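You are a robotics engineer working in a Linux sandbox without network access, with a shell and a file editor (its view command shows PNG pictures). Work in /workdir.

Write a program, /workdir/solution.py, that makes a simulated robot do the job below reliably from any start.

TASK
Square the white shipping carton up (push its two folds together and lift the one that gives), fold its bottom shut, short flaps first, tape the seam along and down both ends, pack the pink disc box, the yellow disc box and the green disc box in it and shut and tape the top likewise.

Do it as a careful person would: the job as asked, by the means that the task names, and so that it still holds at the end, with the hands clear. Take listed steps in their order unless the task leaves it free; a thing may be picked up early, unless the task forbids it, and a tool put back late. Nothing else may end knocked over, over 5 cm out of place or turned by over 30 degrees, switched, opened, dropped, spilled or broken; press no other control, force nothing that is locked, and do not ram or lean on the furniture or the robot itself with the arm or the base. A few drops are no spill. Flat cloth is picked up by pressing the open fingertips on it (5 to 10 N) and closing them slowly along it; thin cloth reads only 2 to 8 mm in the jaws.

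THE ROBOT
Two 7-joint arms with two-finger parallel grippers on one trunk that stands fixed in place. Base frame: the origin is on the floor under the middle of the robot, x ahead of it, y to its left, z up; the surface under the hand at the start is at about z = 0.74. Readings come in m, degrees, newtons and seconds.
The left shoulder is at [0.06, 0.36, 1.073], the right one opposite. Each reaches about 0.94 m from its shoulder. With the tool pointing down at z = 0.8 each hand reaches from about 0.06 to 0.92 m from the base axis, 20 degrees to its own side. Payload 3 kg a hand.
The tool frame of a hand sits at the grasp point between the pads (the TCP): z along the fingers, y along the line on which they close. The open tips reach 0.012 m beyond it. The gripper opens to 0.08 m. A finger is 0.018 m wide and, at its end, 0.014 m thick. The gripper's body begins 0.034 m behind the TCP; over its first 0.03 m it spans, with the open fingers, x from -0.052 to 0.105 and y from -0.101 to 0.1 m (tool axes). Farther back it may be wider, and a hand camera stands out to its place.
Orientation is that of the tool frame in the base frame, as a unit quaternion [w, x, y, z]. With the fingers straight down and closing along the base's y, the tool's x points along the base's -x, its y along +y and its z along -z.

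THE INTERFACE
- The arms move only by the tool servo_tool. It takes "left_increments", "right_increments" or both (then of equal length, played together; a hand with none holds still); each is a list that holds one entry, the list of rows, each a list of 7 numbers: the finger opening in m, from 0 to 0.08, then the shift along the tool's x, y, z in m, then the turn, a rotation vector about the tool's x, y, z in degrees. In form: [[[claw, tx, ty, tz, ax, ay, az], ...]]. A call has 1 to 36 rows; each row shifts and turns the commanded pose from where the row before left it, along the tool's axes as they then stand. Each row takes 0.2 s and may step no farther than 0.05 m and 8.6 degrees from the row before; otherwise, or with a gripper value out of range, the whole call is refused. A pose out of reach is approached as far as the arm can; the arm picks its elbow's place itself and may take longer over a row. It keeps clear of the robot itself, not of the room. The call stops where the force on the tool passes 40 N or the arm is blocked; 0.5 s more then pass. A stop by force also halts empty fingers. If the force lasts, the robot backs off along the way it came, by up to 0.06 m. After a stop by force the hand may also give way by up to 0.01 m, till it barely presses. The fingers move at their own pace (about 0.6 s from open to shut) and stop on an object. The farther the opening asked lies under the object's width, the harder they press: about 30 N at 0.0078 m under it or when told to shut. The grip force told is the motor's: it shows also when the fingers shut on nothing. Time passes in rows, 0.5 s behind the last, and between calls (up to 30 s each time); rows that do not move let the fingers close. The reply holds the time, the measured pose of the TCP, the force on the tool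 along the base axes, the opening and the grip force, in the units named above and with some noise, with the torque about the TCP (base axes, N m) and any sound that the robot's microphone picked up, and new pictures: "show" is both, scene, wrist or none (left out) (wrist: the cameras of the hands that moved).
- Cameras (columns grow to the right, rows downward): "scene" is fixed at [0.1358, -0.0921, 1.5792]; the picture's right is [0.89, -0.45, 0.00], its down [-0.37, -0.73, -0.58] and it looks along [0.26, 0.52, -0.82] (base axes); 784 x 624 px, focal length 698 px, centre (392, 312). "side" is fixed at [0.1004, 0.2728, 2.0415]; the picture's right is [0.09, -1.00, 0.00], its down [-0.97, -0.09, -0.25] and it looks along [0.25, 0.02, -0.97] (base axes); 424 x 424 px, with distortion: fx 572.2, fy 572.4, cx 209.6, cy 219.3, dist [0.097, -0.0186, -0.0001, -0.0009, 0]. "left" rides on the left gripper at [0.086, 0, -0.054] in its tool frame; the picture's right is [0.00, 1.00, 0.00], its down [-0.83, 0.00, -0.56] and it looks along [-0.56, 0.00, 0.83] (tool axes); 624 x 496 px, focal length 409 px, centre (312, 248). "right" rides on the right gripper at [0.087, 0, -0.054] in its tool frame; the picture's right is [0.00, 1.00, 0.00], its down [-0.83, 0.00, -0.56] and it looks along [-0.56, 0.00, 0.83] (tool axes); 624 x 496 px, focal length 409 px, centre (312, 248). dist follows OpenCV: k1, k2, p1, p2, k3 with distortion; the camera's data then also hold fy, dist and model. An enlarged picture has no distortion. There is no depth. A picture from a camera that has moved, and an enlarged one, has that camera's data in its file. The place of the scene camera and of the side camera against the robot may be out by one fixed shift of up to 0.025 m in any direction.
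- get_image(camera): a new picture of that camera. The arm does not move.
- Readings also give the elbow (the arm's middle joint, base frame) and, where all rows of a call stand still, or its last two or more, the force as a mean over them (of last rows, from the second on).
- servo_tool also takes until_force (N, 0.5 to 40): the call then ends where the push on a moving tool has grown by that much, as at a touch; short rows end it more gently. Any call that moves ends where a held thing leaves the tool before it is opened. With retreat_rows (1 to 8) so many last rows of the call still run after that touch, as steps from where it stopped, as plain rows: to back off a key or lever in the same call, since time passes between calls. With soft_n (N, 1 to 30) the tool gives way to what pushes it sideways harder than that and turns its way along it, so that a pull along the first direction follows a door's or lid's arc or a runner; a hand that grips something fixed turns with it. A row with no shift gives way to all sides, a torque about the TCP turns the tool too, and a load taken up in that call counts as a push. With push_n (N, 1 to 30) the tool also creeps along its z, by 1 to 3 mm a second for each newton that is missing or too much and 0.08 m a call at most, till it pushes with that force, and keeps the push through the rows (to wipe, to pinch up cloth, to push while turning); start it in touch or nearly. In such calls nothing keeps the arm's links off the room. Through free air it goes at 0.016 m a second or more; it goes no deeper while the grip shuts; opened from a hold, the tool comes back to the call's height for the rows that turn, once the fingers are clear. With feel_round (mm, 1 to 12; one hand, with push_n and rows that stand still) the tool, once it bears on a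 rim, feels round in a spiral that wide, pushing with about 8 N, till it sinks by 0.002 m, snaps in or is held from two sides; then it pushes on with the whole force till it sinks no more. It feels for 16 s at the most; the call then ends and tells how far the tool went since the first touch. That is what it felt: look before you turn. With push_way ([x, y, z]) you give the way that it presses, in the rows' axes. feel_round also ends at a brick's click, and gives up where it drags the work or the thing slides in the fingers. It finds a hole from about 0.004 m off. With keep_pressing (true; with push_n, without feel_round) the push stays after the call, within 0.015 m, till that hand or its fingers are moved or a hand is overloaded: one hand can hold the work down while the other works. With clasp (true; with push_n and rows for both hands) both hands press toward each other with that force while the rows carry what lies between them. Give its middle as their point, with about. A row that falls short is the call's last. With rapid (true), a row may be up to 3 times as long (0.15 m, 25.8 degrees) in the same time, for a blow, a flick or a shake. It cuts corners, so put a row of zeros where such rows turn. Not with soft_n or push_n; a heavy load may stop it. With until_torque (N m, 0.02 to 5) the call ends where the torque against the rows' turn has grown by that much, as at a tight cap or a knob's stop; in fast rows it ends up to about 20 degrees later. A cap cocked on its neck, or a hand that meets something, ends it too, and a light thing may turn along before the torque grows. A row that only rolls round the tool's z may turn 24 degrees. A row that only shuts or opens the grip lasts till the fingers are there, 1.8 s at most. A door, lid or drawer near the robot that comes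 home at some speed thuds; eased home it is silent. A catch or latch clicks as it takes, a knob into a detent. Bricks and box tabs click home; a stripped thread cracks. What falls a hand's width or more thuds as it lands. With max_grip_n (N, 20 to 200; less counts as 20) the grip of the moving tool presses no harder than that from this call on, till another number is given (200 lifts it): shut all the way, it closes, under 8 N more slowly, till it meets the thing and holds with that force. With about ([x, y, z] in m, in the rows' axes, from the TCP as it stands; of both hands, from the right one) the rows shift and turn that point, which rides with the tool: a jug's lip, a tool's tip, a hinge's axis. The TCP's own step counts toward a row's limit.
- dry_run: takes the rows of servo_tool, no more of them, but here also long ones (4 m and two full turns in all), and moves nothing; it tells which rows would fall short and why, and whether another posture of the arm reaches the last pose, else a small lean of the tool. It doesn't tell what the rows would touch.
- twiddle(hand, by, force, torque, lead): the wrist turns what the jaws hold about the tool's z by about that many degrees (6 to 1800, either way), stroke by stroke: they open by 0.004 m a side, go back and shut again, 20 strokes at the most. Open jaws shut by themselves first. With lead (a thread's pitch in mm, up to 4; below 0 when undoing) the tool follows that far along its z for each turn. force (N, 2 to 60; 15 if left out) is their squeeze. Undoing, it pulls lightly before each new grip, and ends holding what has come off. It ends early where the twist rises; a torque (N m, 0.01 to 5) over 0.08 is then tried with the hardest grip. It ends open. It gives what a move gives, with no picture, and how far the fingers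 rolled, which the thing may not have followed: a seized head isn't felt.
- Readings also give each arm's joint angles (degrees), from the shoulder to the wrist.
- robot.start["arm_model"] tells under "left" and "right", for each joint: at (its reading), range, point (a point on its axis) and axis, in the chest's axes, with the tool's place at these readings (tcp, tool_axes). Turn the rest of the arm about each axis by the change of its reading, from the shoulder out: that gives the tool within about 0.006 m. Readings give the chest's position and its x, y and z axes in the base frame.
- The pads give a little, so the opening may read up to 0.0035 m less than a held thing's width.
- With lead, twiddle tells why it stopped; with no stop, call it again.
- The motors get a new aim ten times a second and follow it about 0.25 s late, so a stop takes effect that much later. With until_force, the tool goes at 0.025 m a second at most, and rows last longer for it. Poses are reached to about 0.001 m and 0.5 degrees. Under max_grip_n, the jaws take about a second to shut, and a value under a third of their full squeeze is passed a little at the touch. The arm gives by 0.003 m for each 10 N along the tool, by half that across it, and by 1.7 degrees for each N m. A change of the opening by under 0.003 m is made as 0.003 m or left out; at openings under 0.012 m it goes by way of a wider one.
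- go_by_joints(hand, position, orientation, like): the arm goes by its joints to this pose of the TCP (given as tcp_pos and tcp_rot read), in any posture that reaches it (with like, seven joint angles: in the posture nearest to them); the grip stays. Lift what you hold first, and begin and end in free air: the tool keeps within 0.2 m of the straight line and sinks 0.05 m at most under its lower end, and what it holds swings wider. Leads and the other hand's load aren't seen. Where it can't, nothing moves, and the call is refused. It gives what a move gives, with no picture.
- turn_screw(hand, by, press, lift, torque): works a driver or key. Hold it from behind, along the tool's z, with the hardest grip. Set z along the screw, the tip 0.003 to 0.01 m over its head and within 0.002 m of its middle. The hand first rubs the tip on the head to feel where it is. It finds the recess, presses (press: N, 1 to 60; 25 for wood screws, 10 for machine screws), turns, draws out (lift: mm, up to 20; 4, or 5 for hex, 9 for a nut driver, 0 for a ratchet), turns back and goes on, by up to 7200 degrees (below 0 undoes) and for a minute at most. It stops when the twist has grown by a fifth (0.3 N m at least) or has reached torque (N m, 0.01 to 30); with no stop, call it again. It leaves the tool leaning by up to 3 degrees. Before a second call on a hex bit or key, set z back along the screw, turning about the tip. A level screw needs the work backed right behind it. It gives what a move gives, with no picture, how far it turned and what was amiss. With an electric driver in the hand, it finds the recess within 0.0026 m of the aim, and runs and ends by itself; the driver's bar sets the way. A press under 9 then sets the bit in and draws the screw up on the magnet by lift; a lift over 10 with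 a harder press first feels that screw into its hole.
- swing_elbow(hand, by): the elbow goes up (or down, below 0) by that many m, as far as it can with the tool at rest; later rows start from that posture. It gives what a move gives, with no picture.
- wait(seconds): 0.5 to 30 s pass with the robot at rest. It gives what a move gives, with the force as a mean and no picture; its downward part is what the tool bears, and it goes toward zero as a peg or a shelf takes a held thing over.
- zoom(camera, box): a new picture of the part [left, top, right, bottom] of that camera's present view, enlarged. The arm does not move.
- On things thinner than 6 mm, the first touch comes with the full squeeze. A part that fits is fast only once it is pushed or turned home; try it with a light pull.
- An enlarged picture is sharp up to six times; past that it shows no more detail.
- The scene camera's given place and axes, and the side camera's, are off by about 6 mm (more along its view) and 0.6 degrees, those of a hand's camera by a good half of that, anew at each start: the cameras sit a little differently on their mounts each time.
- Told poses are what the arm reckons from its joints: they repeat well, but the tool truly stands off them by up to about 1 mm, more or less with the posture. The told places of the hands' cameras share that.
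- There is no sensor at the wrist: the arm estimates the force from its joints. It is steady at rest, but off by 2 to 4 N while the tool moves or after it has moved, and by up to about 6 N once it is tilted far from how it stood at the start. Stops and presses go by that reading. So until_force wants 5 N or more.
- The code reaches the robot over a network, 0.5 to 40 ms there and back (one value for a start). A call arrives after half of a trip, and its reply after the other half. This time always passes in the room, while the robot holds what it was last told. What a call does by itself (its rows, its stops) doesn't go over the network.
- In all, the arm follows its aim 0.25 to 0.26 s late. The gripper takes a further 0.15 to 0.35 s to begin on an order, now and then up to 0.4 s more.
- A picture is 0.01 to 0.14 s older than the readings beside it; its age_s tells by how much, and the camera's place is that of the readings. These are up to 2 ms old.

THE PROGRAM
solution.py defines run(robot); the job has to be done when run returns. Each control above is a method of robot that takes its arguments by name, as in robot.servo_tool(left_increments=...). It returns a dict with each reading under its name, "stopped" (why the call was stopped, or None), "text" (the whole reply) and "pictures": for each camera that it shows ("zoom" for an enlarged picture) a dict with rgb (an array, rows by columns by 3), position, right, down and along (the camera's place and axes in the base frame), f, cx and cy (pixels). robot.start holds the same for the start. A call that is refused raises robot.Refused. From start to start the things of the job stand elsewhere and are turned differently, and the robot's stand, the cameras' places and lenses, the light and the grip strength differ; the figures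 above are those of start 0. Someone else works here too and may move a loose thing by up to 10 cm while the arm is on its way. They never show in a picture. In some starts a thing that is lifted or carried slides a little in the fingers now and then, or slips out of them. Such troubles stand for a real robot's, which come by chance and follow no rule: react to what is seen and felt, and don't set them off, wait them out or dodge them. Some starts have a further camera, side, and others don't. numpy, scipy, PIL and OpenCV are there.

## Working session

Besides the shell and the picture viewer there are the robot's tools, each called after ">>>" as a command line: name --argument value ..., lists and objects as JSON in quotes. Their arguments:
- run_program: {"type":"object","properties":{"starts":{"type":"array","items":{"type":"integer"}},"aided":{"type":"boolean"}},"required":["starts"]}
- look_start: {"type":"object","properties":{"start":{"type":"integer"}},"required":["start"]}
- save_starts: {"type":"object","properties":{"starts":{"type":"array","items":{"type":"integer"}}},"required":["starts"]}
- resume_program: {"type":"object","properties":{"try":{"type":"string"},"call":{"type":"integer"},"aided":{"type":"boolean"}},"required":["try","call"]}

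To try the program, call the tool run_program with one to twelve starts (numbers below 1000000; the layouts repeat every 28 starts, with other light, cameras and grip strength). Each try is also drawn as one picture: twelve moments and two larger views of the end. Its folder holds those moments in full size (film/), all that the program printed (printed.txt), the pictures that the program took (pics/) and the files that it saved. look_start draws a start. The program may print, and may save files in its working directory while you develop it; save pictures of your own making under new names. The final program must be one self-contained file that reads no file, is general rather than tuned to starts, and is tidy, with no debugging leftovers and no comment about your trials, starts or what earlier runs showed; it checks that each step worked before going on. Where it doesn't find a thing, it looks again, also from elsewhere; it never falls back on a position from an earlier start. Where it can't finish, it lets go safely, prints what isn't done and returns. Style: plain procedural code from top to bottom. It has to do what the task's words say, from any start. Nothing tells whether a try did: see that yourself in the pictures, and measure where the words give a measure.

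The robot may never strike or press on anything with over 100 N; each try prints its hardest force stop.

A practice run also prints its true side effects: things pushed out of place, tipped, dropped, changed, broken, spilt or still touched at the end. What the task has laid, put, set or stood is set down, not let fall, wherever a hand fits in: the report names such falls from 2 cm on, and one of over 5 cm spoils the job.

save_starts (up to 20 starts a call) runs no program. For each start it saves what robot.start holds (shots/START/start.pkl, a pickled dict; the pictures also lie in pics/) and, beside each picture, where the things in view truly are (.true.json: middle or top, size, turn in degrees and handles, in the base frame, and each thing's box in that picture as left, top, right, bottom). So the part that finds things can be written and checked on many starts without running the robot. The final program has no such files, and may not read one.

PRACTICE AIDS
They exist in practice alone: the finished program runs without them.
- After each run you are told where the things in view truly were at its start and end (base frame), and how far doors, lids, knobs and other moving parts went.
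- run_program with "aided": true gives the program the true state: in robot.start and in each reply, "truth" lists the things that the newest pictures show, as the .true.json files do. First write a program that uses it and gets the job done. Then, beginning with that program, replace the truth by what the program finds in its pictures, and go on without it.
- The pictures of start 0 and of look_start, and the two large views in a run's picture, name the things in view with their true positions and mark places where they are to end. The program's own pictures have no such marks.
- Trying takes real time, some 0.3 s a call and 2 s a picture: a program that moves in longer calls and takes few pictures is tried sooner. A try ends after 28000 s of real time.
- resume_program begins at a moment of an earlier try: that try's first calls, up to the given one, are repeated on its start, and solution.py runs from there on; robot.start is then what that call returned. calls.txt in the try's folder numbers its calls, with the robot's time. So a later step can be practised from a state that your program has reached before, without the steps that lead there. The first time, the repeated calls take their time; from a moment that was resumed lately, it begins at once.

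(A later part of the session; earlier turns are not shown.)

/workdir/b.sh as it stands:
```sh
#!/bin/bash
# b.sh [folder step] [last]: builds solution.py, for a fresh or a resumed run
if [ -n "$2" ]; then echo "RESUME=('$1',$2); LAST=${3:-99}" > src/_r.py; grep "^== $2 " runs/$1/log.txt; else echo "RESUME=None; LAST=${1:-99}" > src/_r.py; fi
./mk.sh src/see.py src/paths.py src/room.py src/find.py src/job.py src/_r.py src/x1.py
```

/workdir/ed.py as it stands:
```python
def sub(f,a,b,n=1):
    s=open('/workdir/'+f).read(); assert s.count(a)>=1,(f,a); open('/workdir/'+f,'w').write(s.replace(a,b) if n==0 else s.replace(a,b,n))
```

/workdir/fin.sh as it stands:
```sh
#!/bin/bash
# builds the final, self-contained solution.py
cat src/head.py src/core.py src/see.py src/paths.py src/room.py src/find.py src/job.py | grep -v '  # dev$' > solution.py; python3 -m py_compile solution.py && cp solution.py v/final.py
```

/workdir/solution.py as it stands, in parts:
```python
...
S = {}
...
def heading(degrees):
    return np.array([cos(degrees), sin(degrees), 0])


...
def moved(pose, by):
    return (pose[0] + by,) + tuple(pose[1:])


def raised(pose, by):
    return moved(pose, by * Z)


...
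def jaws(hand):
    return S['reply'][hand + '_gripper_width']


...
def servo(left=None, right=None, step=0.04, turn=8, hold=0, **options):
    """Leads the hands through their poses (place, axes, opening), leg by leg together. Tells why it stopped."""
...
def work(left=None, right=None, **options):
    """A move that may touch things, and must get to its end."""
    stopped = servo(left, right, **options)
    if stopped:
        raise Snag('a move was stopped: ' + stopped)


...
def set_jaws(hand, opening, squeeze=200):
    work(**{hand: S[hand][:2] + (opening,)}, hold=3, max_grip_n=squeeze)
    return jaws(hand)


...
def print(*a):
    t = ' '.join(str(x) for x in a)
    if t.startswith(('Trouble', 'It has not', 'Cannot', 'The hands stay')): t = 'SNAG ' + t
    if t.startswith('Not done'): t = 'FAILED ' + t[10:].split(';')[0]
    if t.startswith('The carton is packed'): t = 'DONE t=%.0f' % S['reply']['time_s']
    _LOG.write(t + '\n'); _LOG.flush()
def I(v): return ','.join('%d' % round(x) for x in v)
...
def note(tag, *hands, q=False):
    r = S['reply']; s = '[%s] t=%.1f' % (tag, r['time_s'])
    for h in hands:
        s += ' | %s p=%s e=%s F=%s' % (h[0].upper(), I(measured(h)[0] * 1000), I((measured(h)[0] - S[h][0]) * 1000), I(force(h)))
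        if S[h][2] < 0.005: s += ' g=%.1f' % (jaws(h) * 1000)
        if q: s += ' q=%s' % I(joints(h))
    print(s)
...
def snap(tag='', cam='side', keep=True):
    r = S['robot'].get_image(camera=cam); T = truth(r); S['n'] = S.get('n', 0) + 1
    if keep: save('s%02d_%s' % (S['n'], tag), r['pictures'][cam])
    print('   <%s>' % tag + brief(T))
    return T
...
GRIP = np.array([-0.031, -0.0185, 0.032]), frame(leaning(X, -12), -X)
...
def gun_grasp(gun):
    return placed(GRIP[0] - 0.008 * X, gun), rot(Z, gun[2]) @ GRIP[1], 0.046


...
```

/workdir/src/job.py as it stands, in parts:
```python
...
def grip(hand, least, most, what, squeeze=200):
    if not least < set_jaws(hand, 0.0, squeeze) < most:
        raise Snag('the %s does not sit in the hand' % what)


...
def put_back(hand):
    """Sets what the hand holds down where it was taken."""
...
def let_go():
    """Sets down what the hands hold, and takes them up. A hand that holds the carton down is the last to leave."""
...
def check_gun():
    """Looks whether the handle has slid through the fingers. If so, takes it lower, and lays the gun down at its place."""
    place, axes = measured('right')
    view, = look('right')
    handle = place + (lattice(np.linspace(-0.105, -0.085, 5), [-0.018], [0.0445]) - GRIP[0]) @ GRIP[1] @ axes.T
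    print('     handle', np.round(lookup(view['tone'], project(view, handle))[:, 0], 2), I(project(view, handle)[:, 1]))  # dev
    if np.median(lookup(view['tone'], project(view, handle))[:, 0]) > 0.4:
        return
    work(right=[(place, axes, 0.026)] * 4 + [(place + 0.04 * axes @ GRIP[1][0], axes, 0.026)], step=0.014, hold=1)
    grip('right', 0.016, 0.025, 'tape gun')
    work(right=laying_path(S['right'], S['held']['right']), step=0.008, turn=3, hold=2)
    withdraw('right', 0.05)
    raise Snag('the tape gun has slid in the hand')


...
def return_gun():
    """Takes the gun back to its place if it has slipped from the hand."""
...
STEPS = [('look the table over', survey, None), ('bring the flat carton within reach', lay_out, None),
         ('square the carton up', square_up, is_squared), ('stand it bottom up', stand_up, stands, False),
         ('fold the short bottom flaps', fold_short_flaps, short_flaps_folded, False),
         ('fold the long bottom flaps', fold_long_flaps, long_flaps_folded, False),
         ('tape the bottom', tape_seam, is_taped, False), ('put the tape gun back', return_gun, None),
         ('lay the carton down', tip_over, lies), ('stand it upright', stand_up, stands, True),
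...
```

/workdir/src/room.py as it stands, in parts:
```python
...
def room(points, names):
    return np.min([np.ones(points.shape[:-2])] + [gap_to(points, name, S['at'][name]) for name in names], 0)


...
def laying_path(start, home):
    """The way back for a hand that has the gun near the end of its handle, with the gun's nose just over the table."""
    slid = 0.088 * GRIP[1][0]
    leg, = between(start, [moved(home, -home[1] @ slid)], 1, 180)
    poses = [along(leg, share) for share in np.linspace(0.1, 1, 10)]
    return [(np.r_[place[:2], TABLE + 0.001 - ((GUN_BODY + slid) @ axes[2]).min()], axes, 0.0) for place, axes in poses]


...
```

```bash
cd /workdir; python3 - <<'EOF'
from ed import sub
sub('src/job.py',"    work(right=[(place, axes, 0.026)] * 4 + [(place + 0.04 * axes @ GRIP[1][0], axes, 0.026)], step=0.014, hold=1)\n",
"    servo(right=[(place, axes, 0.027)] * 4 + [(place + 0.04 * axes @ GRIP[1][0], axes, 0.027)], step=0.014, hold=1)\n")
EOF
cat > src/x3.py <<'EOF'

def experiment():
    global LAST
    if S.get('once'): return return_gun()
    S['once'] = 1
    gun = S['at']['tape gun']
    S['gun place'] = gun; S['right'] = S['right'][:2] + (0.0,); S['left'] = S['left'][:2] + (0.045,)
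    S['held']['right'] = moved(gun_grasp(gun), 0.008 * heading(gun[2]))[:2] + (0.0,)
    start = S['right']
    servo(right=raised(start, -0.16), step=0.005, until_force=5); note('down', 'right')
    aim = moved(S['right'], -0.11 * S['right'][1] @ GRIP[1][0])[:2] + (0.027,)
    set_jaws('right', 0.027)
    for _ in range(5):
        if not servo(right=aim, step=0.02): break
    servo(right=S['right'][:2] + (0.0,), hold=3); print('jaws', jaws('right'), I((S['right'][0] - start[0]) * 1e3))
    snap('before', 'scene')
    try: check_gun()
    except Snag as e: print(e); snap('after', 'scene'); let_go()
    else: return put_back('right')
    return_gun()
STEPS[16] = ('experiment', experiment, None)
EOF
./b.sh 132_start156 16 16; cat src/x3.py >> solution.py
```

```text
== 16 tape the top t=1072 call=433 g=63 cpu=174
```

>>> resume_program --try "133_start156" --call 454

```text
start 156: the program ran to its end; ended at 1260 s after 66 calls; force stops 0; side effects: none; picture: runs/140_start156/film.png
truly, at the start (base frame, m): white shipping carton middle [0.614, 0.145, 0.741], turned -89.0 degrees; disc box middle [0.677, 0.457, 0.778], turned -19.0 degrees; white shipping carton inside top [0.569, 0.144, 0.813], turned -89.0 degrees; disc box middle [0.486, 0.396, 0.778], turned 99.0 degrees; disc box middle [0.634, 0.346, 0.778], turned 15.0 degrees; white shipping carton back bottom flap middle [0.53, 0.004, 0.75], turned to 0.0 degrees (shut 90.0, open 0.0); white shipping carton right bottom flap middle [0.534, -0.026, 0.744], turned to -0.0 degrees (shut 90.0, open 0.0); white shipping carton front bottom flap middle [0.528, 0.144, 0.741], turned to 0.0 degrees (shut 90.0, open 0.0); white shipping carton left bottom flap middle [0.531, 0.174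, 0.747], turned to 0.0 degrees (shut 90.0, open 0.0); white shipping carton back wall middle [0.616, 0.005, 0.75], turned to 178.0 degrees (shut 90.0, open 0.0); white shipping carton right wall middle [0.616, -0.025, 0.744], turned to 2.0 degrees (shut 90.0, open 0.0); white shipping carton left wall middle [0.613, 0.175, 0.747], turned to 2.0 degrees (shut 90.0, open 0.0); white shipping carton back top flap middle [0.701, 0.006, 0.75], turned to 0.0 degrees (shut 90.0, open 0.0)
truly, at the end (base frame, m): white shipping carton middle [0.557, 0.163, 0.791], turned 2.0 degrees; disc box middle [0.608, 0.119, 0.784], turned -178.0 degrees; disc box middle [0.605, 0.066, 0.784], turned -179.0 degrees; disc box middle [0.51, 0.117, 0.784], turned 2.0 degrees; white shipping carton back top flap middle [0.562, 0.045, 0.866], turned to 45.5 degrees (shut 90.0, open 0.0); white shipping carton front top flap middle [0.558, 0.138, 0.866], turned to 45.2 degrees (shut 90.0, open 0.0); white shipping carton left top flap middle [0.493, 0.089, 0.84], turned to 86.4 degrees (shut 90.0, open 0.0); white shipping carton back wall middle [0.563, 0.02, 0.791], turned to 90.2 degrees (shut 90.0, open 0.0); white shipping carton right top flap middle [0.626, 0.094, 0.84], turned to 86.5 degrees (shut 90.0, open 0.0); white shipping carton left wall middle [0.458, 0.087, 0.791], turned to 89.8 degrees (shut 90.0, open 0.0)
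truly, parts that move: white shipping carton back bottom flap turns from 90 (shut) to 0 (open) degrees: 0 at the start, 0 to 0 on the way, 0 at the end; white shipping carton right bottom flap turns from 90 (shut) to 0 (open) degrees: -0 at the start, -0 to 89.7 on the way, 89.7 at the end; white shipping carton front bottom flap turns from 90 (shut) to 0 (open) degrees: 0 at the start, 0 to 90 on the way, 90 at the end; white shipping carton left bottom flap turns from 90 (shut) to 0 (open) degrees: 0 at the start, 0 to 0 on the way, 0 at the end; white shipping carton back wall turns from 90 (shut) to 0 (open) degrees: 178 at the start, 90.2 to 178 on the way, 90.2 at the end; white shipping carton right wall turns from 90 (shut) to 0 (open) degrees: 2 at the start, 2 to 89.8 on the way, 89.8 at the end; white shipping carton left wall turns from 90 (shut) to 0 (open) degrees: 2 at the start, 2 to 89.8 on the way, 89.8 at the end; white shipping carton back top flap turns from 90 (shut) to 0 (open) degrees: 0 at the start, 0 to 90.2 on the way, 45.5 at the end
```

```bash
cd /workdir; cat runs/140_start156/log.txt | cut -c1-200 | tail -50; ls runs/140_start156/
```

```text
== 16 experiment t=1110 call=433 g=63 cpu=0
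[down] t=1115.5 | R p=612,-48,930 e=0,0,0 F=-1,3,-5 g=21.8
     !! t=1119.3 stopped in row 6 (right hand): the held thing left the tool; the commanded pose is now the measured one
jaws 0.0 -19,0,-13
   <before>
     handle [-0.01 -0.    0.    0.01  0.01] 76,114,149,182,213
the tape gun does not sit in the hand
   <after>
  see tapegun 550,-26,188 q0.69 
   shift gun 550,-26,188 744,-210,188
  again tapegun 545,-25,189 q0.20 
  see tapegun 548,-24,189 q0.57 
   shift gun 548,-24,189 744,-210,189
[press] t=1162.8 | R p=513,-36,809 e=0,-1,2 F=-2,-1,4
[press] t=1164.1 | R p=513,-36,809 e=0,-1,4 F=-3,-1,8
[dragged] t=1194.1 | R p=710,-224,808 e=1,-2,3 F=-5,3,10
  see tapegun 731,-175,193 q0.80 
  again tapegun 730,-176,194 q0.50 
  again tapegun 731,-176,194 q0.66 
[down] t=1243.2 | R p=717,-230,773 e=0,0,0 F=-1,-1,-3 g=21.8
FAILED put the tape gun back.
calls.txt
film
film.png
g64.pkl
g65.pkl
g66.pkl
g67.pkl
g68.pkl
g69.pkl
g70.pkl
g71.pkl
g72.pkl
log.txt
pics
printed.txt
s02_before.pkl
s02_before.png
s03_after.pkl
s03_after.png
solution.py
state16.pkl
```

```bash
cd /workdir; grep -n -A14 "^def check_gun" runs/133_start156/solution.py; grep -n -A8 "^def laying_path" runs/133_start156/solution.py; grep -A25 "== 16" runs/133_start156/log.txt | cut -c1-180; ls runs | grep 134; grep -n -A14 "^def check_gun" runs/134*/solution.py;  grep -A25 "== 16" runs/134*/log.txt | cut -c1-180
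```

```text
2123:def check_gun():
2124-    """Looks whether the handle has slid through the fingers. If so, lays the gun down at its place, nose first."""
2125-    place, axes = measured('right')
2126-    view, = look('right')
2127-    handle = place + (lattice(np.linspace(-0.105, -0.085, 5), [-0.018], [0.0445]) - GRIP[0]) @ GRIP[1] @ axes.T
2128-    print('     handle', np.round(lookup(view['tone'], project(view, handle))[:, 0], 2), I(project(view, handle)[:, 1]))  # dev
2129-    if np.median(lookup(view['tone'], project(view, handle))[:, 0]) > 0.4:
2130-        return
2131-    home = S['held'].pop('right')
2132-    work(right=laying_path(S['right'], home), step=0.008, turn=3, hold=2)
2133-    withdraw('right', 0.05)
2134-    raise Snag('the tape gun has slid in the hand')
2135-
2136-
2137-def tape_seam(packed):
1524:def laying_path(start, home):
1525-    """The way back for a hand that has the gun by the end of its handle, with the gun's lowest point just over the table."""
1526-    slid = 0.115 * GRIP[1][0]
1527-    leg, = between(start, [moved(home, -home[1] @ slid)], 1, 180)
1528-    poses = [along(leg, share) for share in np.linspace(0.1, 1, 10)]
1529-    return [(np.r_[place[:2], TABLE + 0.001 - ((GUN_BODY + slid) @ axes[2]).min()], axes, 0.0) for place, axes in poses]
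1530-
1531-
1532-def is_cramped(path):
== 16 tape the top t=1072 call=433 g=63 cpu=1
  see tapegun 746,-209,3 q0.80 
   reach right rank 1.6 s 35,33,-35,72,18,93,-2 -> 33,45,-28,88,24,65,-5 
   reach left rank 1.9 J 5,-10,26,125,5,64,28 -> -6,26,22,125,57,36,-126 
  again stancart 560,93,0,0,86,80,44,46 q0.87 
  again tapegun 747,-210,4 q0.89 
     handle [-0.   -0.    0.    0.01  0.01] 76,114,149,183,214
     !! t=1112.5 stopped in row 6 (right hand): the held thing left the tool; the commanded pose is now the measured one
SNAG Trouble while trying to tape the top: a move was stopped: stopped in row 6 (right hand): the held thing left the tool; the commanded pose is now the measured one.
   <snag>
[snag] t=1112.5 | L p=486,94,857 e=1,-1,6 F=-1,2,6 q=7,15,24,137,-13,30,41 | R p=611,-74,1033 e=0,0,0 F=0,4,-2 g=0.0 q=15,27,-9,110,90,96,25
  see stancart 560,92,2,0,87,79,45,45 q0.69 
     truth 
     tape [0.0, 0.0]
SNAG It has not worked to tape the top.
  see tapegun 540,-33,184 q0.67 
   shift gun 540,-33,184 747,-210,184
  again tapegun 540,-33,184 q0.00 
  see tapegun 539,-32,184 q0.59 
   shift gun 539,-32,184 747,-210,184
[press] t=1155.6 | R p=503,-40,809 e=0,1,2 F=-1,0,2
[press] t=1156.9 | R p=503,-40,809 e=1,1,4 F=-2,0,5
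[press] t=1158.3 | R p=503,-40,809 e=1,1,6 F=-3,0,10
[dragged] t=1188.5 | R p=707,-223,809 e=-3,-5,6 F=-5,2,10
  see tapegun 731,-190,192 q0.79 
  again tapegun 731,-193,191 q0.51 
122_start134
134_start156
2123:def check_gun():
2124-    """Looks whether the handle has slid through the fingers. If so, takes it lower, and lays the gun down at its place."""
2125-    place, axes = measured('right')
2126-    view, = look('right')
2127-    handle = place + (lattice(np.linspace(-0.105, -0.085, 5), [-0.018], [0.0445]) - GRIP[0]) @ GRIP[1] @ axes.T
2128-    print('     handle', np.round(lookup(view['tone'], project(view, handle))[:, 0], 2), I(project(view, handle)[:, 1]))  # dev
2129-    if np.median(lookup(view['tone'], project(view, handle))[:, 0]) > 0.4:
2130-        return
2131-    work(right=[(place, axes, 0.026)] * 4 + [(place + 0.04 * axes @ GRIP[1][0], axes, 0.026)], step=0.014, hold=1)
2132-    grip('right', 0.016, 0.025, 'tape gun')
2133-    work(right=laying_path(S['right'], S['held']['right']), step=0.008, turn=3, hold=2)
2134-    withdraw('right', 0.05)
2135-    snap("laid","scene"); sys.exit() if RESUME else 0
2136-    raise Snag('the tape gun has slid in the hand')
2137-
== 16 tape the top t=1072 call=433 g=63 cpu=0
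  see tapegun 746,-209,3 q0.79 
   reach right rank 1.6 s 35,33,-35,72,18,93,-2 -> 33,45,-28,88,24,65,-5 
   reach left rank 2.0 J 5,-10,26,125,5,64,28 -> -6,26,22,125,57,36,-126 
  again stancart 560,93,0,0,86,80,44,46 q0.86 
  again tapegun 747,-210,3 q0.88 
     handle [0.99 1.01 0.97 0.97 0.92] 76,114,149,183,214
    119,40:-1 119,40:-1 118,40:-1 116,40:-1 114,40:0 113,40:2g21 111,40:3g21 110,40:3g21R 110,25:3g21R 110,8:2g21R 94,16:-6g21 94,14:1g21R 78,12:2g21R 55,12:2R 30,12:3R 0,12:2R 30,
     !! t=1197.4 heard: snap
[down] t=1216.6 | R p=720,-231,773 e=0,0,0 F=0,-1,-3 g=21.8
  see stancart 560,89,3,0,87,79,65,68 q0.54 
     truth 
     tape [1.0, 1.0]
     tape [1.0, 1.0]
     tape [1.0]
FAILED put the tape gun back.
```

```bash
cd /workdir; python3 - <<'EOF'
from ed import sub
sub('src/job.py','''    servo(right=[(place, axes, 0.027)] * 4 + [(place + 0.04 * axes @ GRIP[1][0], axes, 0.027)], step=0.014, hold=1)
    grip('right', 0.016, 0.025, 'tape gun')
    work(right=laying_path(S['right'], S['held']['right']), step=0.008, turn=3, hold=2)
''','''    work(right=laying_path(S['right'], S['held'].pop('right')), step=0.008, turn=3, hold=2)
''')
sub('src/job.py',"If so, takes it lower, and lays the gun down at its place.","If so, lays the gun down at its place, nose first.")
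sub('src/room.py','''has the gun near the end of its handle, with the gun's nose just over the table."""
    slid = 0.088''','''has the gun by the end of its handle, with the gun's nose just over the table."""
    slid = 0.115''')
EOF
./fin.sh; python3 lint.py | grep -v shadow; wc -l solution.py; cp solution.py v/final_141.py; mkdir -p old/src141; cp src/*.py old/src141; sed -n 175,400p src/see.py; cat src/head.py; python3 -c "print([ (s,s%28) for s in range(200,232)])"
```

```text
undefined []
unused ['box_shape', 'edgewise_gun_shape', 'edgewise_gun_spots', 'run']
2229 lines; >120: 73  >130: 0
{'arms': 4, 'at': 46, 'casts': 3, 'chest': 2, 'corner': 5, 'fallen tape gun': 1, 'flat carton': 1, 'flat place': 2, 'form': 22, 'gun place': 7, 'heard': 4, 'held': 11, 'inward': 9, 'lane': 1, 'lead': 19, 'leaflet': 1, 'left': 3, 'mounts': 4, 'reply': 6, 'right': 7, 'robot': 7, 'slots': 5, 'tape gun': 1, 'views': 3, 'wall': 5, 'work': 15}
2228 solution.py
    return [(paint, placed(corners, pose)) for paint, corners in shape(*pose[3:])]


def hidden(view, points, faces):
    rays, covered = points - view['origin'], np.zeros(len(points), bool)
    for _, corners in faces:
        sides = np.roll(corners, -1, 0) - corners
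        normal = np.cross(sides[0], sides[1])
        share = (corners[0] - view['origin']) @ normal / (rays @ normal + 1e-15)
        inward = np.cross(normal, sides)
        covered |= (share < 0.999) & ((view['origin'] + share[:, None] * rays) @ inward.T > (corners * inward).sum(1)).all(1)
    return covered


# ---------------------------------------------------------------- fitting shapes to views

def edge_marks(faces):
    """Marks along all painted edges: the two corners that each lies between, how far along, and its face."""
    marks, first = [], 0
    for k, (paint, corners) in enumerate(faces):
        for i, side in enumerate(np.roll(corners, -1, 0) - corners):
            count = int(np.ceil(np.linalg.norm(side) / 0.009)) if paint else 0
            marks += [(first + i, first + (i + 1) % len(corners), (j + 0.5) / count, k) for j in range(count)]
        first += len(corners)
    return [np.array(column) for column in zip(*marks)]


def mark_points(faces, marks):
    corners = np.vstack([corners for _, corners in faces])
    sides = corners[marks[1]] - corners[marks[0]]
    return corners[marks[0]] + marks[2][:, None] * sides, sides


def match_edges(view, faces, marks, span):
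    """For the marks in view: their numbers, their outward normals, the best edge within so many pixels, and how clear it is."""
    points, sides = mark_points(faces, marks)
    inner = np.array([corners.mean(0) for _, corners in faces])[marks[3]] - points
    inner = points + 0.003 * inner / np.linalg.norm(inner, axis=1, keepdims=True)
    pixels = project(view, points)
    tangents = project(view, points + 0.01 * sides) - pixels
    tangents /= np.linalg.norm(tangents, axis=1, keepdims=True) + 1e-9
    normals = tangents[:, ::-1] * (1, -1)
    normals *= np.where(((pixels - project(view, inner)) * normals).sum(1, keepdims=True) < 0, -1, 1)
    steps = np.arange(-span - 4, span + 3)
    lines = pixels[:, None] + steps[:, None] * normals[:, None]
    tone = np.mean([lookup(view['tone'], lines + k * tangents[:, None]) for k in (-1.5, 0, 1.5)], 0)
    seen = np.flatnonzero(~np.isnan(tone).any((1, 2)) & ~hidden(view, inner, faces))
    tone = tone[seen]
    slope = np.linalg.norm((tone[:, 4:] - tone[:, 2:-2]) * (1.3, 1.3, 1), axis=2)
    before, here, after = slope[:, :-2], slope[:, 1:-1], slope[:, 2:]
    paints = np.array([paint for paint, _ in faces])[marks[3][seen]]
    painted = np.zeros(here.shape)
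    for paint in set(paints):
        painted[paints == paint] = likeness(tone[paints == paint, 1:2 * span + 2], paint)
    clear = here ** 2 / (here ** 2 + 0.08 ** 2) * (0.2 + 0.8 * painted) * (here >= before) * (here >= after)
    best = (np.arange(len(seen)), (clear * np.exp(-(steps[4:-2] / (span + 1)) ** 2)).argmax(1))
    shift = best[1] - span + np.clip((after - before)[best] / (2 * (2 * here - before - after)[best] + 1e-6), -0.5, 0.5)
    return seen, normals[seen], pixels[seen] + shift[:, None] * normals[seen], clear[best]


def agreement(views, shape, pose, span=2):
    """A score for how well the shape's edges in view lie on edges, and the share of them that do."""
    faces = faces_at(shape, pose)
    clear = np.concatenate([match_edges(view, faces, edge_marks(faces), span)[3] for view in views])
    return (clear - 0.35).sum(), clear.sum() / max(len(clear), 30)


def pull_onto_edges(state, spread, prior, sights, spans):
    """Changes the state till shapes' edges lie on those in the views. sights(state) lists views, each with a shape's faces.
    The state is taken to be within the spread of the prior, or of where it stands if there is none."""
    marks = [edge_marks(faces) for _, faces in sights(state)]
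    for span in spans:
        matches = [match_edges(view, faces, mark, span) for (view, faces), mark in zip(sights(state), marks)]
        weights = np.concatenate([match[3] for match in matches]) / 8

        def misses(at):
            return np.concatenate([((project(view, mark_points(faces, mark)[0][seen]) - pixels) * normals).sum(1)
                                   for (view, faces), mark, (seen, normals, pixels, _) in zip(sights(at), marks, matches)])

        miss, change, strayed = misses(state), np.zeros(len(state)), np.nan_to_num((state - prior) / spread)
        J = np.column_stack([(misses(state + step / 50) - miss) * 50 for step in np.diag(spread)])
        for width in (span, span * 0.7, span * 0.5, span * 0.4):
            weighted = J.T * weights / (1 + ((miss + J @ change) / width) ** 2) ** 2
            change = -np.linalg.solve(weighted @ J + np.eye(len(state)), weighted @ miss + strayed)
        state = state + change * spread
    return state


def refine(views, shape, pose, spans=(14, 9, 6, 4, 3)):
    spread = np.array([0.02, 0.02, 10, 2, 4, 4, 4, 4][:len(pose)])
    return pull_onto_edges(np.array(pose, float), spread, np.r_[[np.nan] * 3, pose[3:]],
                           lambda at: [(view, faces) for faces in [faces_at(shape, at)] for view in views], spans)


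def calibrate(views, things):
    """Finds the mounts of the hands' cameras under which all views agree on the things, each a shape and its pose."""
    def sights(state):
        shapes = [faces_at(shape, pose) for (shape, _), pose in zip(things, state[12:].reshape(-1, 3))]
        return [(view, faces) for view in [mounted(view, state[:12].reshape(2, 6)) for view in views] for faces in shapes]

    state = np.concatenate([*S['mounts'], *(pose for _, pose in things)])
    spread = np.array(([0.002] * 3 + [0.22] * 3) * 2 + [0.02, 0.02, 10] * len(things))
    state = pull_onto_edges(state, spread, np.r_[np.zeros(12), state[12:] * np.nan], sights, (10, 8, 6, 4, 3, 3))
    S['mounts'] = state[:12].reshape(2, 6)
    return state[12:].reshape(-1, 3)


def spots_on(faces):
    return [(paint, corners.mean(0) + share * (corner - corners.mean(0)))
            for paint, corners in faces for corner in corners[::len(corners) // 4] for share in (0.45, 0.85)]


def search(views, spots, places, turns, count=5):
    """The places and turns, well apart, at which a thing's spots (paint, point) show their paints best."""
    scores = np.zeros((len(turns), len(places)))
    for view, paint in [(view, paint) for view in views for paint in {paint for paint, _ in spots}]:
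        shows = cv2.GaussianBlur(likeness(view['tone'], paint) * (view['tone'][..., 2] > -1.5), (0, 0), 1.5) - 0.3
        points = np.array([point for name, point in spots if name == paint])
        for k, turn in enumerate(turns):
            scores[k] += np.nansum(lookup(shows, project(view, places[:, None] + points @ rot(Z, turn).T)), 1)
    poses = []
    for _ in range(count):
        k, i = np.unravel_index(scores.argmax(), scores.shape)
        poses.append([*places[i, :2], turns[k]])
        scores[np.ix_(np.abs(wrap(turns - turns[k])) < 25, np.linalg.norm(places - places[i], axis=1) < 0.035)] = -np.inf
    return poses


def best_fit(views, shape, poses):
    """The best of the poses once refined, after nudges that get it off any wrong edges."""
    def best(tries):
        return max((refine(views, shape, at) for at in tries), key=lambda at: agreement(views, shape, at))

    pose = best(poses)
    nudges = [np.r_[0.014 * heading(pose[2] + a)[:2], 0] for a in (0, 90, 180, 270)] + [(0, 0, a) for a in (-9, 0, 9)]
    return best([np.r_[pose[:3] + nudge, pose[3:]] for nudge in nudges])


def fit_flaps(views, shape, pose, flaps):
    """Tries each of these flaps at all its angles."""
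    for k in flaps:
        tries = [np.r_[pose[:k], angle, pose[k + 1:]] for angle in np.r_[pose[k], -80:91:6]]
        pose = max(tries, key=lambda at: agreement(views, shape, at, 3)[0] - 3 * (at[k] != pose[k]))
    return refine(views, shape, pose, (6, 4, 3))


def table_places(step, near=0.0, far=0.62):
    a, b = np.meshgrid(np.arange(near, far, step), np.arange(0, 1.0, step))
    return S['corner'] + a.reshape(-1, 1) * S['inward'] - b.reshape(-1, 1) * np.cross(Z, S['inward'])


def wood_at(xs, ys):
    return [('wood', np.array([x, y, 0])) for x in xs for y in ys]


def edgewise_gun_spots(name):
    handle = [('red', np.array([x, -0.018, z])) for x in np.linspace(-0.14, -0.05, 4) for z in (0.02, 0.037)]
    tread = [('orange', HUB - z * Z + 0.05 * heading(azimuth(ON_EDGE[name]) + a))
             for z in (0.008, 0.04) for a in range(-75, 76, 30)]
    return [(paint, on_edge(point, name)) for paint, point in handle + tread]


SHAPES = {name: box_shape(name) for name in BOXES} | {name: edgewise_gun_shape(name) for name in ON_EDGE}
SHAPES.update({'tape gun': gun_shape, 'fallen tape gun': fallen_gun_shape, 'leaflet': leaflet_shape, 'flat carton': flat_shape,
               'lying sleeve': carton_shape(True, False), 'standing sleeve': carton_shape(False, False),
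               'lying carton': carton_shape(True, True), 'standing carton': carton_shape(False, True)})
THINGS = COLOURS + ('tape gun', 'leaflet', 'flat carton')
SPOTS = {name: spots_on(SHAPES[name]()) for name in BOXES}
SPOTS['leaflet'] = [('white', np.array([z / 2, y, z])) for z in (0.015, 0.06) for y in np.linspace(-0.19, 0.19, 7)] \
    + wood_at([-0.02], np.linspace(-0.2, 0.2, 7)) + wood_at([0.01], [-0.235, 0.235])
SPOTS['flat carton'] = spots_on(flat_shape()) + 2 * wood_at([-0.14, 0.14], [-0.15, -0.05, 0.05, 0.15]) \
    + 2 * wood_at([-0.1, 0, 0.1], [-0.19, 0.19])
SPOTS['tape gun'] = spots_on(gun_shape()[::6]) + [('orange', HUB + 0.046 * heading(a)) for a in range(0, 360, 45)]
SPOTS['fallen tape gun'] = spots_on(fallen_gun_shape()[:6:5]) \
    + [('orange', HUB * MIRROR + 0.046 * heading(a)) for a in range(-140, -30, 20)]
SPOTS.update({name: edgewise_gun_spots(name) for name in ON_EDGE})


def spot(name, guess, views):
    """The pose at which the views show a thing best, its score and the share of its edges that they show there.
    The opened carton, being as white as the leaflet, is only looked for near the guess."""
    shape, places, turns = SHAPES[name], table_places(0.013), np.arange(0, 180 if name in BOXES else 360, 10)
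    if name == 'leaflet':
        places, turns = table_places(0.013, 0.3, 0.65), azimuth(S['inward']) + np.arange(-30, 31, 5)
    if name in SPOTS:
        poses = search(views, SPOTS[name], places, turns, 6)
    else:
        places = places[(np.linalg.norm(places[:, :2] - guess[:2], axis=1) < 0.14) & (room(places[:, None], ['leaflet']) > 0.07)]
        poses = search(views, spots_on(shape(*guess[3:])), places, guess[2] + np.arange(-40, 41, 10), 6)
        poses = [np.r_[pose, guess[3:]] for pose in poses]
    pose = best_fit(views, shape, poses + [guess] * (guess is not None))
    return (pose,) + agreement(views, shape, pose)
"""Squares a flat carton up, folds and tapes its bottom, packs three disc boxes, and folds and tapes its top.

Things are found by fitting their shapes to the edges in the pictures of the hands' cameras. The pose of a thing is its x, y and
turn on the table; that of a hand is its place, axes and opening. STEPS, at the end, lists the job with a check for each step.
S holds what is known so far: the hands' commanded poses, the last reply, and under 'at' the pose of each thing.
"""
[(200, 4), (201, 5), (202, 6), (203, 7), (204, 8), (205, 9), (206, 10), (207, 11), (208, 12), (209, 13), (210, 14), (211, 15), (212, 16), (213, 17), (214, 18), (215, 19), (216, 20), (217, 21), (218, 22), (219, 23), (220, 24), (221, 25), (222, 26), (223, 27), (224, 0), (225, 1), (226, 2), (227, 3), (228, 4), (229, 5), (230, 6), (231, 7)]
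```

>>> run_program --starts '[200,201,202,203,204,205,206,207,208,209,210,211]'

```text
start 200: the program ran to its end; ended at 875 s after 383 calls; force stops 0; side effects: none; picture: runs/141_start200/film.png
truly, at the start (base frame, m): disc box middle [0.506, 0.516, 0.778], turned 111.0 degrees; white shipping carton inside top [0.62, 0.213, 0.813], turned -165.0 degrees; disc box middle [0.417, 0.399, 0.778], turned -114.0 degrees; disc box middle [0.689, 0.491, 0.778], turned 152.0 degrees; white shipping carton right top flap middle [0.489, 0.047, 0.744], turned to -0.0 degrees (shut 90.0, open 0.0); white shipping carton back top flap middle [0.519, 0.051, 0.75], turned to 0.0 degrees (shut 90.0, open 0.0); white shipping carton right wall middle [0.467, 0.126, 0.744], turned to 2.0 degrees (shut 90.0, open 0.0); white shipping carton back wall middle [0.497, 0.134, 0.75], turned to 178.0 degrees (shut 90.0, open 0.0); white shipping carton right bottom flap middle [0.447, 0.205, 0.744], turned to -0.0 degrees (shut 90.0, open 0.0); white shipping carton back bottom flap middle [0.475, 0.216, 0.75], turned to 0.0 degrees (shut 90.0, open 0.0); red tape gun middle [0.589, -0.136, 0.769], turned 10.0 degrees; white shipping carton front top flap middle [0.654, 0.087, 0.741], turned to 0.0 degrees (shut 90.0, open 0.0); white shipping carton left top flap middle [0.682, 0.098, 0.747], turned to 0.0 degrees (shut 90.0, open 0.0); white shipping carton left wall middle [0.661, 0.178, 0.747], turned to 2.0 degrees (shut 90.0, open 0.0); white shipping carton front bottom flap middle [0.61, 0.252, 0.741], turned to 0.0 degrees (shut 90.0, open 0.0); white shipping carton left bottom flap middle [0.64, 0.257, 0.747], turned to 0.0 degrees (shut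 90.0, open 0.0)
truly, at the end (base frame, m): white shipping carton middle [0.467, 0.203, 0.86], turned 170.0 degrees; disc box middle [0.506, 0.516, 0.778], turned 111.0 degrees; white shipping carton inside top [0.455, 0.132, 0.905], turned 170.0 degrees; disc box middle [0.417, 0.399, 0.778], turned -114.0 degrees; disc box middle [0.689, 0.491, 0.778], turned 152.0 degrees; white shipping carton back bottom flap middle [0.448, 0.089, 0.933], turned to 51.3 degrees (shut 90.0, open 0.0); white shipping carton front bottom flap middle [0.463, 0.176, 0.933], turned to 51.4 degrees (shut 90.0, open 0.0); white shipping carton right bottom flap middle [0.39, 0.144, 0.909], turned to 86.9 degrees (shut 90.0, open 0.0); white shipping carton left bottom flap middle [0.52, 0.121, 0.909], turned to 86.9 degrees (shut 90.0, open 0.0); white shipping carton back wall middle [0.443, 0.062, 0.86], turned to 90.1 degrees (shut 90.0, open 0.0); white shipping carton right wall middle [0.355, 0.15, 0.86], turned to 89.9 degrees (shut 90.0, open 0.0); white shipping carton left wall middle [0.555, 0.115, 0.86], turned to 89.9 degrees (shut 90.0, open 0.0); white shipping carton back top flap middle [0.443, 0.062, 0.775], turned to 1.0 degrees (shut 90.0, open 0.0)
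truly, parts that move: white shipping carton right top flap turns from 90 (shut) to 0 (open) degrees: -0 at the start, -0 to 1 on the way, 0.9 at the end; white shipping carton back top flap turns from 90 (shut) to 0 (open) degrees: 0 at the start, -0.2 to 2.6 on the way, 1 at the end; white shipping carton right wall turns from 90 (shut) to 0 (open) degrees: 2 at the start, 2 to 131.7 on the way, 89.9 at the end; white shipping carton back wall turns from 90 (shut) to 0 (open) degrees: 178 at the start, 48.3 to 178 on the way, 90.1 at the end; white shipping carton right bottom flap turns from 90 (shut) to 0 (open) degrees: -0 at the start, -0 to 108.9 on the way, 86.9 at the end; white shipping carton back bottom flap turns from 90 (shut) to 0 (open) degrees: 0 at the start, -1.7 to 90.3 on the way, 51.3 at the end; white shipping carton front top flap turns from 90 (shut) to 0 (open) degrees: 0 at the start, 0 to 2.5 on the way, 1 at the end; white shipping carton left top flap turns from 90 (shut) to 0 (open) degrees: 0 at the start, 0 to 1.5 on the way, 1.4 at the end
Trouble while trying to tape the bottom: a move was stopped: stopped in row 10 (right hand): the held thing left the tool; the commanded pose is now the measured one.
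It has not worked to tape the bottom.
Trouble while trying to tape the bottom: the fingers do not get round the fallen tape gun.
It has not worked to tape the bottom.
Trouble while trying to tape the bottom: the fingers do not get round the fallen tape gun.
It has not worked to tape the bottom.
Trouble while trying to tape the bottom: the fingers do not get round the fallen tape gun.
It has not worked to tape the bottom.
Trouble while trying to tape the bottom: the fingers do not get round the fallen tape gun.
It has not worked to tape the bottom.
Trouble while trying to tape the bottom: the fingers do not get round the fallen tape gun.
It has not worked to tape the bottom.
Not done: tape the bottom; put the tape gun back; lay the carton down; stand it upright; spread the long top flaps; pack the pink box; pack the yellow box; pack the green box; fold the short top flaps; fold the long top flaps; tape the top; put the tape gun back.

start 201: the program ran to its end; ended at 1120 s after 476 calls; force stops 0; side effects: none; picture: runs/141_start201/film.png
truly, at the start (base frame, m): white shipping carton middle [0.45, 0.295, 0.741], turned -58.0 degrees; disc box middle [0.44, 0.49, 0.778], turned -171.0 degrees; white shipping carton inside top [0.412, 0.272, 0.813], turned -58.0 degrees; disc box middle [0.562, 0.467, 0.778], turned -57.0 degrees; disc box middle [0.529, 0.583, 0.778], turned -122.0 degrees; white shipping carton back bottom flap middle [0.452, 0.131, 0.75], turned to 0.0 degrees (shut 90.0, open 0.0); white shipping carton right bottom flap middle [0.47, 0.107, 0.744], turned to -0.0 degrees (shut 90.0, open 0.0); white shipping carton back wall middle [0.524, 0.176, 0.75], turned to 178.0 degrees (shut 90.0, open 0.0); white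 shipping carton right wall middle [0.54, 0.151, 0.744], turned to 2.0 degrees (shut 90.0, open 0.0); white shipping carton right top flap middle [0.61, 0.194, 0.744], turned to -0.0 degrees (shut 90.0, open 0.0); white shipping carton back top flap middle [0.597, 0.221, 0.75], turned to 0.0 degrees (shut 90.0, open 0.0); white shipping carton front bottom flap middle [0.378, 0.25, 0.741], turned to 0.0 degrees (shut 90.0, open 0.0); red tape gun middle [0.615, -0.109, 0.769], turned 6.0 degrees; white shipping carton left bottom flap middle [0.365, 0.277, 0.747], turned to 0.0 degrees (shut 90.0, open 0.0); white shipping carton left wall middle [0.434, 0.321, 0.747], turned to 2.0 degrees (shut 90.0, open 0.0); white shipping carton front top flap middle [0.523, 0.34, 0.741], turned to 0.0 degrees (shut 90.0, open 0.0)
truly, at the end (base frame, m): white shipping carton middle [0.502, 0.169, 0.791], turned 0.0 degrees; disc box middle [0.549, 0.125, 0.784], turned 180.0 degrees; white shipping carton inside top [0.502, 0.098, 0.747], turned 0.0 degrees; disc box middle [0.548, 0.071, 0.784], turned 0.0 degrees; white shipping carton back top flap middle [0.503, 0.062, 0.841], turned to 90.1 degrees (shut 90.0, open 0.0); white shipping carton left top flap middle [0.436, 0.098, 0.838], turned to 90.0 degrees (shut 90.0, open 0.0); white shipping carton front top flap middle [0.502, 0.134, 0.841], turned to 90.3 degrees (shut 90.0, open 0.0); white shipping carton back wall middle [0.503, 0.026, 0.791], turned to 90.2 degrees (shut 90.0, open 0.0); white shipping carton right top flap middle [0.568, 0.098, 0.838], turned to 90.0 degrees (shut 90.0, open 0.0); white shipping carton left wall middle [0.401, 0.098, 0.791], turned to 89.8 degrees (shut 90.0, open 0.0)
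truly, parts that move: white shipping carton back bottom flap turns from 90 (shut) to 0 (open) degrees: 0 at the start, -1.8 to 90.3 on the way, 90 at the end; white shipping carton right bottom flap turns from 90 (shut) to 0 (open) degrees: -0 at the start, -0 to 110.4 on the way, 89.7 at the end; white shipping carton back wall turns from 90 (shut) to 0 (open) degrees: 178 at the start, 48.1 to 178 on the way, 90.2 at the end; white shipping carton right wall turns from 90 (shut) to 0 (open) degrees: 2 at the start, 2 to 131.9 on the way, 89.8 at the end; white shipping carton right top flap turns from 90 (shut) to 0 (open) degrees: -0 at the start, -0 to 101.8 on the way, 90 at the end; white shipping carton back top flap turns from 90 (shut) to 0 (open) degrees: 0 at the start, -108.1 to 90.4 on the way, 90.1 at the end; white shipping carton front bottom flap turns from 90 (shut) to 0 (open) degrees: 0 at the start, -1.5 to 90.3 on the way, 90 at the end; white shipping carton left bottom flap turns from 90 (shut) to 0 (open) degrees: 0 at the start, 0 to 106 on the way, 89.7 at the end
The carton is packed and taped.

start 202: the program ran to its end; ended at 1101 s after 454 calls; force stops 0; side effects: none; picture: runs/141_start202/film.png
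truly, at the start (base frame, m): white shipping carton middle [0.515, 0.25, 0.741], turned -8.0 degrees; disc box middle [0.685, 0.446, 0.778], turned -130.0 degrees; white shipping carton inside top [0.509, 0.206, 0.813], turned -8.0 degrees; disc box middle [0.575, 0.428, 0.778], turned -130.0 degrees; disc box middle [0.475, 0.501, 0.778], turned -166.0 degrees; white shipping carton left bottom flap middle [0.473, 0.174, 0.747], turned to 0.0 degrees (shut 90.0, open 0.0); white shipping carton left top flap middle [0.497, 0.336, 0.747], turned to 0.0 degrees (shut 90.0, open 0.0); white shipping carton front bottom flap middle [0.503, 0.166, 0.741], turned to 0.0 degrees (shut 90.0, open 0.0); white shipping carton front top flap middle [0.527, 0.335, 0.742], turned to 0.0 degrees (shut 90.0, open 0.0); white shipping carton left wall middle [0.485, 0.255, 0.747], turned to 2.0 degrees (shut 90.0, open 0.0); red tape gun middle [0.626, -0.116, 0.769], turned 23.0 degrees; white shipping carton back bottom flap middle [0.641, 0.146, 0.75], turned to 0.0 degrees (shut 90.0, open 0.0); white shipping carton right bottom flap middle [0.672, 0.145, 0.744], turned to -0.0 degrees (shut 90.0, open 0.0)
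truly, at the end (base frame, m): white shipping carton middle [0.557, 0.192, 0.791], turned 2.0 degrees; white shipping carton inside top [0.559, 0.121, 0.747], turned 2.0 degrees; white shipping carton left top flap middle [0.494, 0.119, 0.838], turned to 90.0 degrees (shut 90.0, open 0.0); white shipping carton back top flap middle [0.561, 0.084, 0.841], turned to 90.1 degrees (shut 90.0, open 0.0); white shipping carton front top flap middle [0.558, 0.157, 0.841], turned to 90.3 degrees (shut 90.0, open 0.0); white shipping carton left wall middle [0.458, 0.118, 0.791], turned to 89.8 degrees (shut 90.0, open 0.0)
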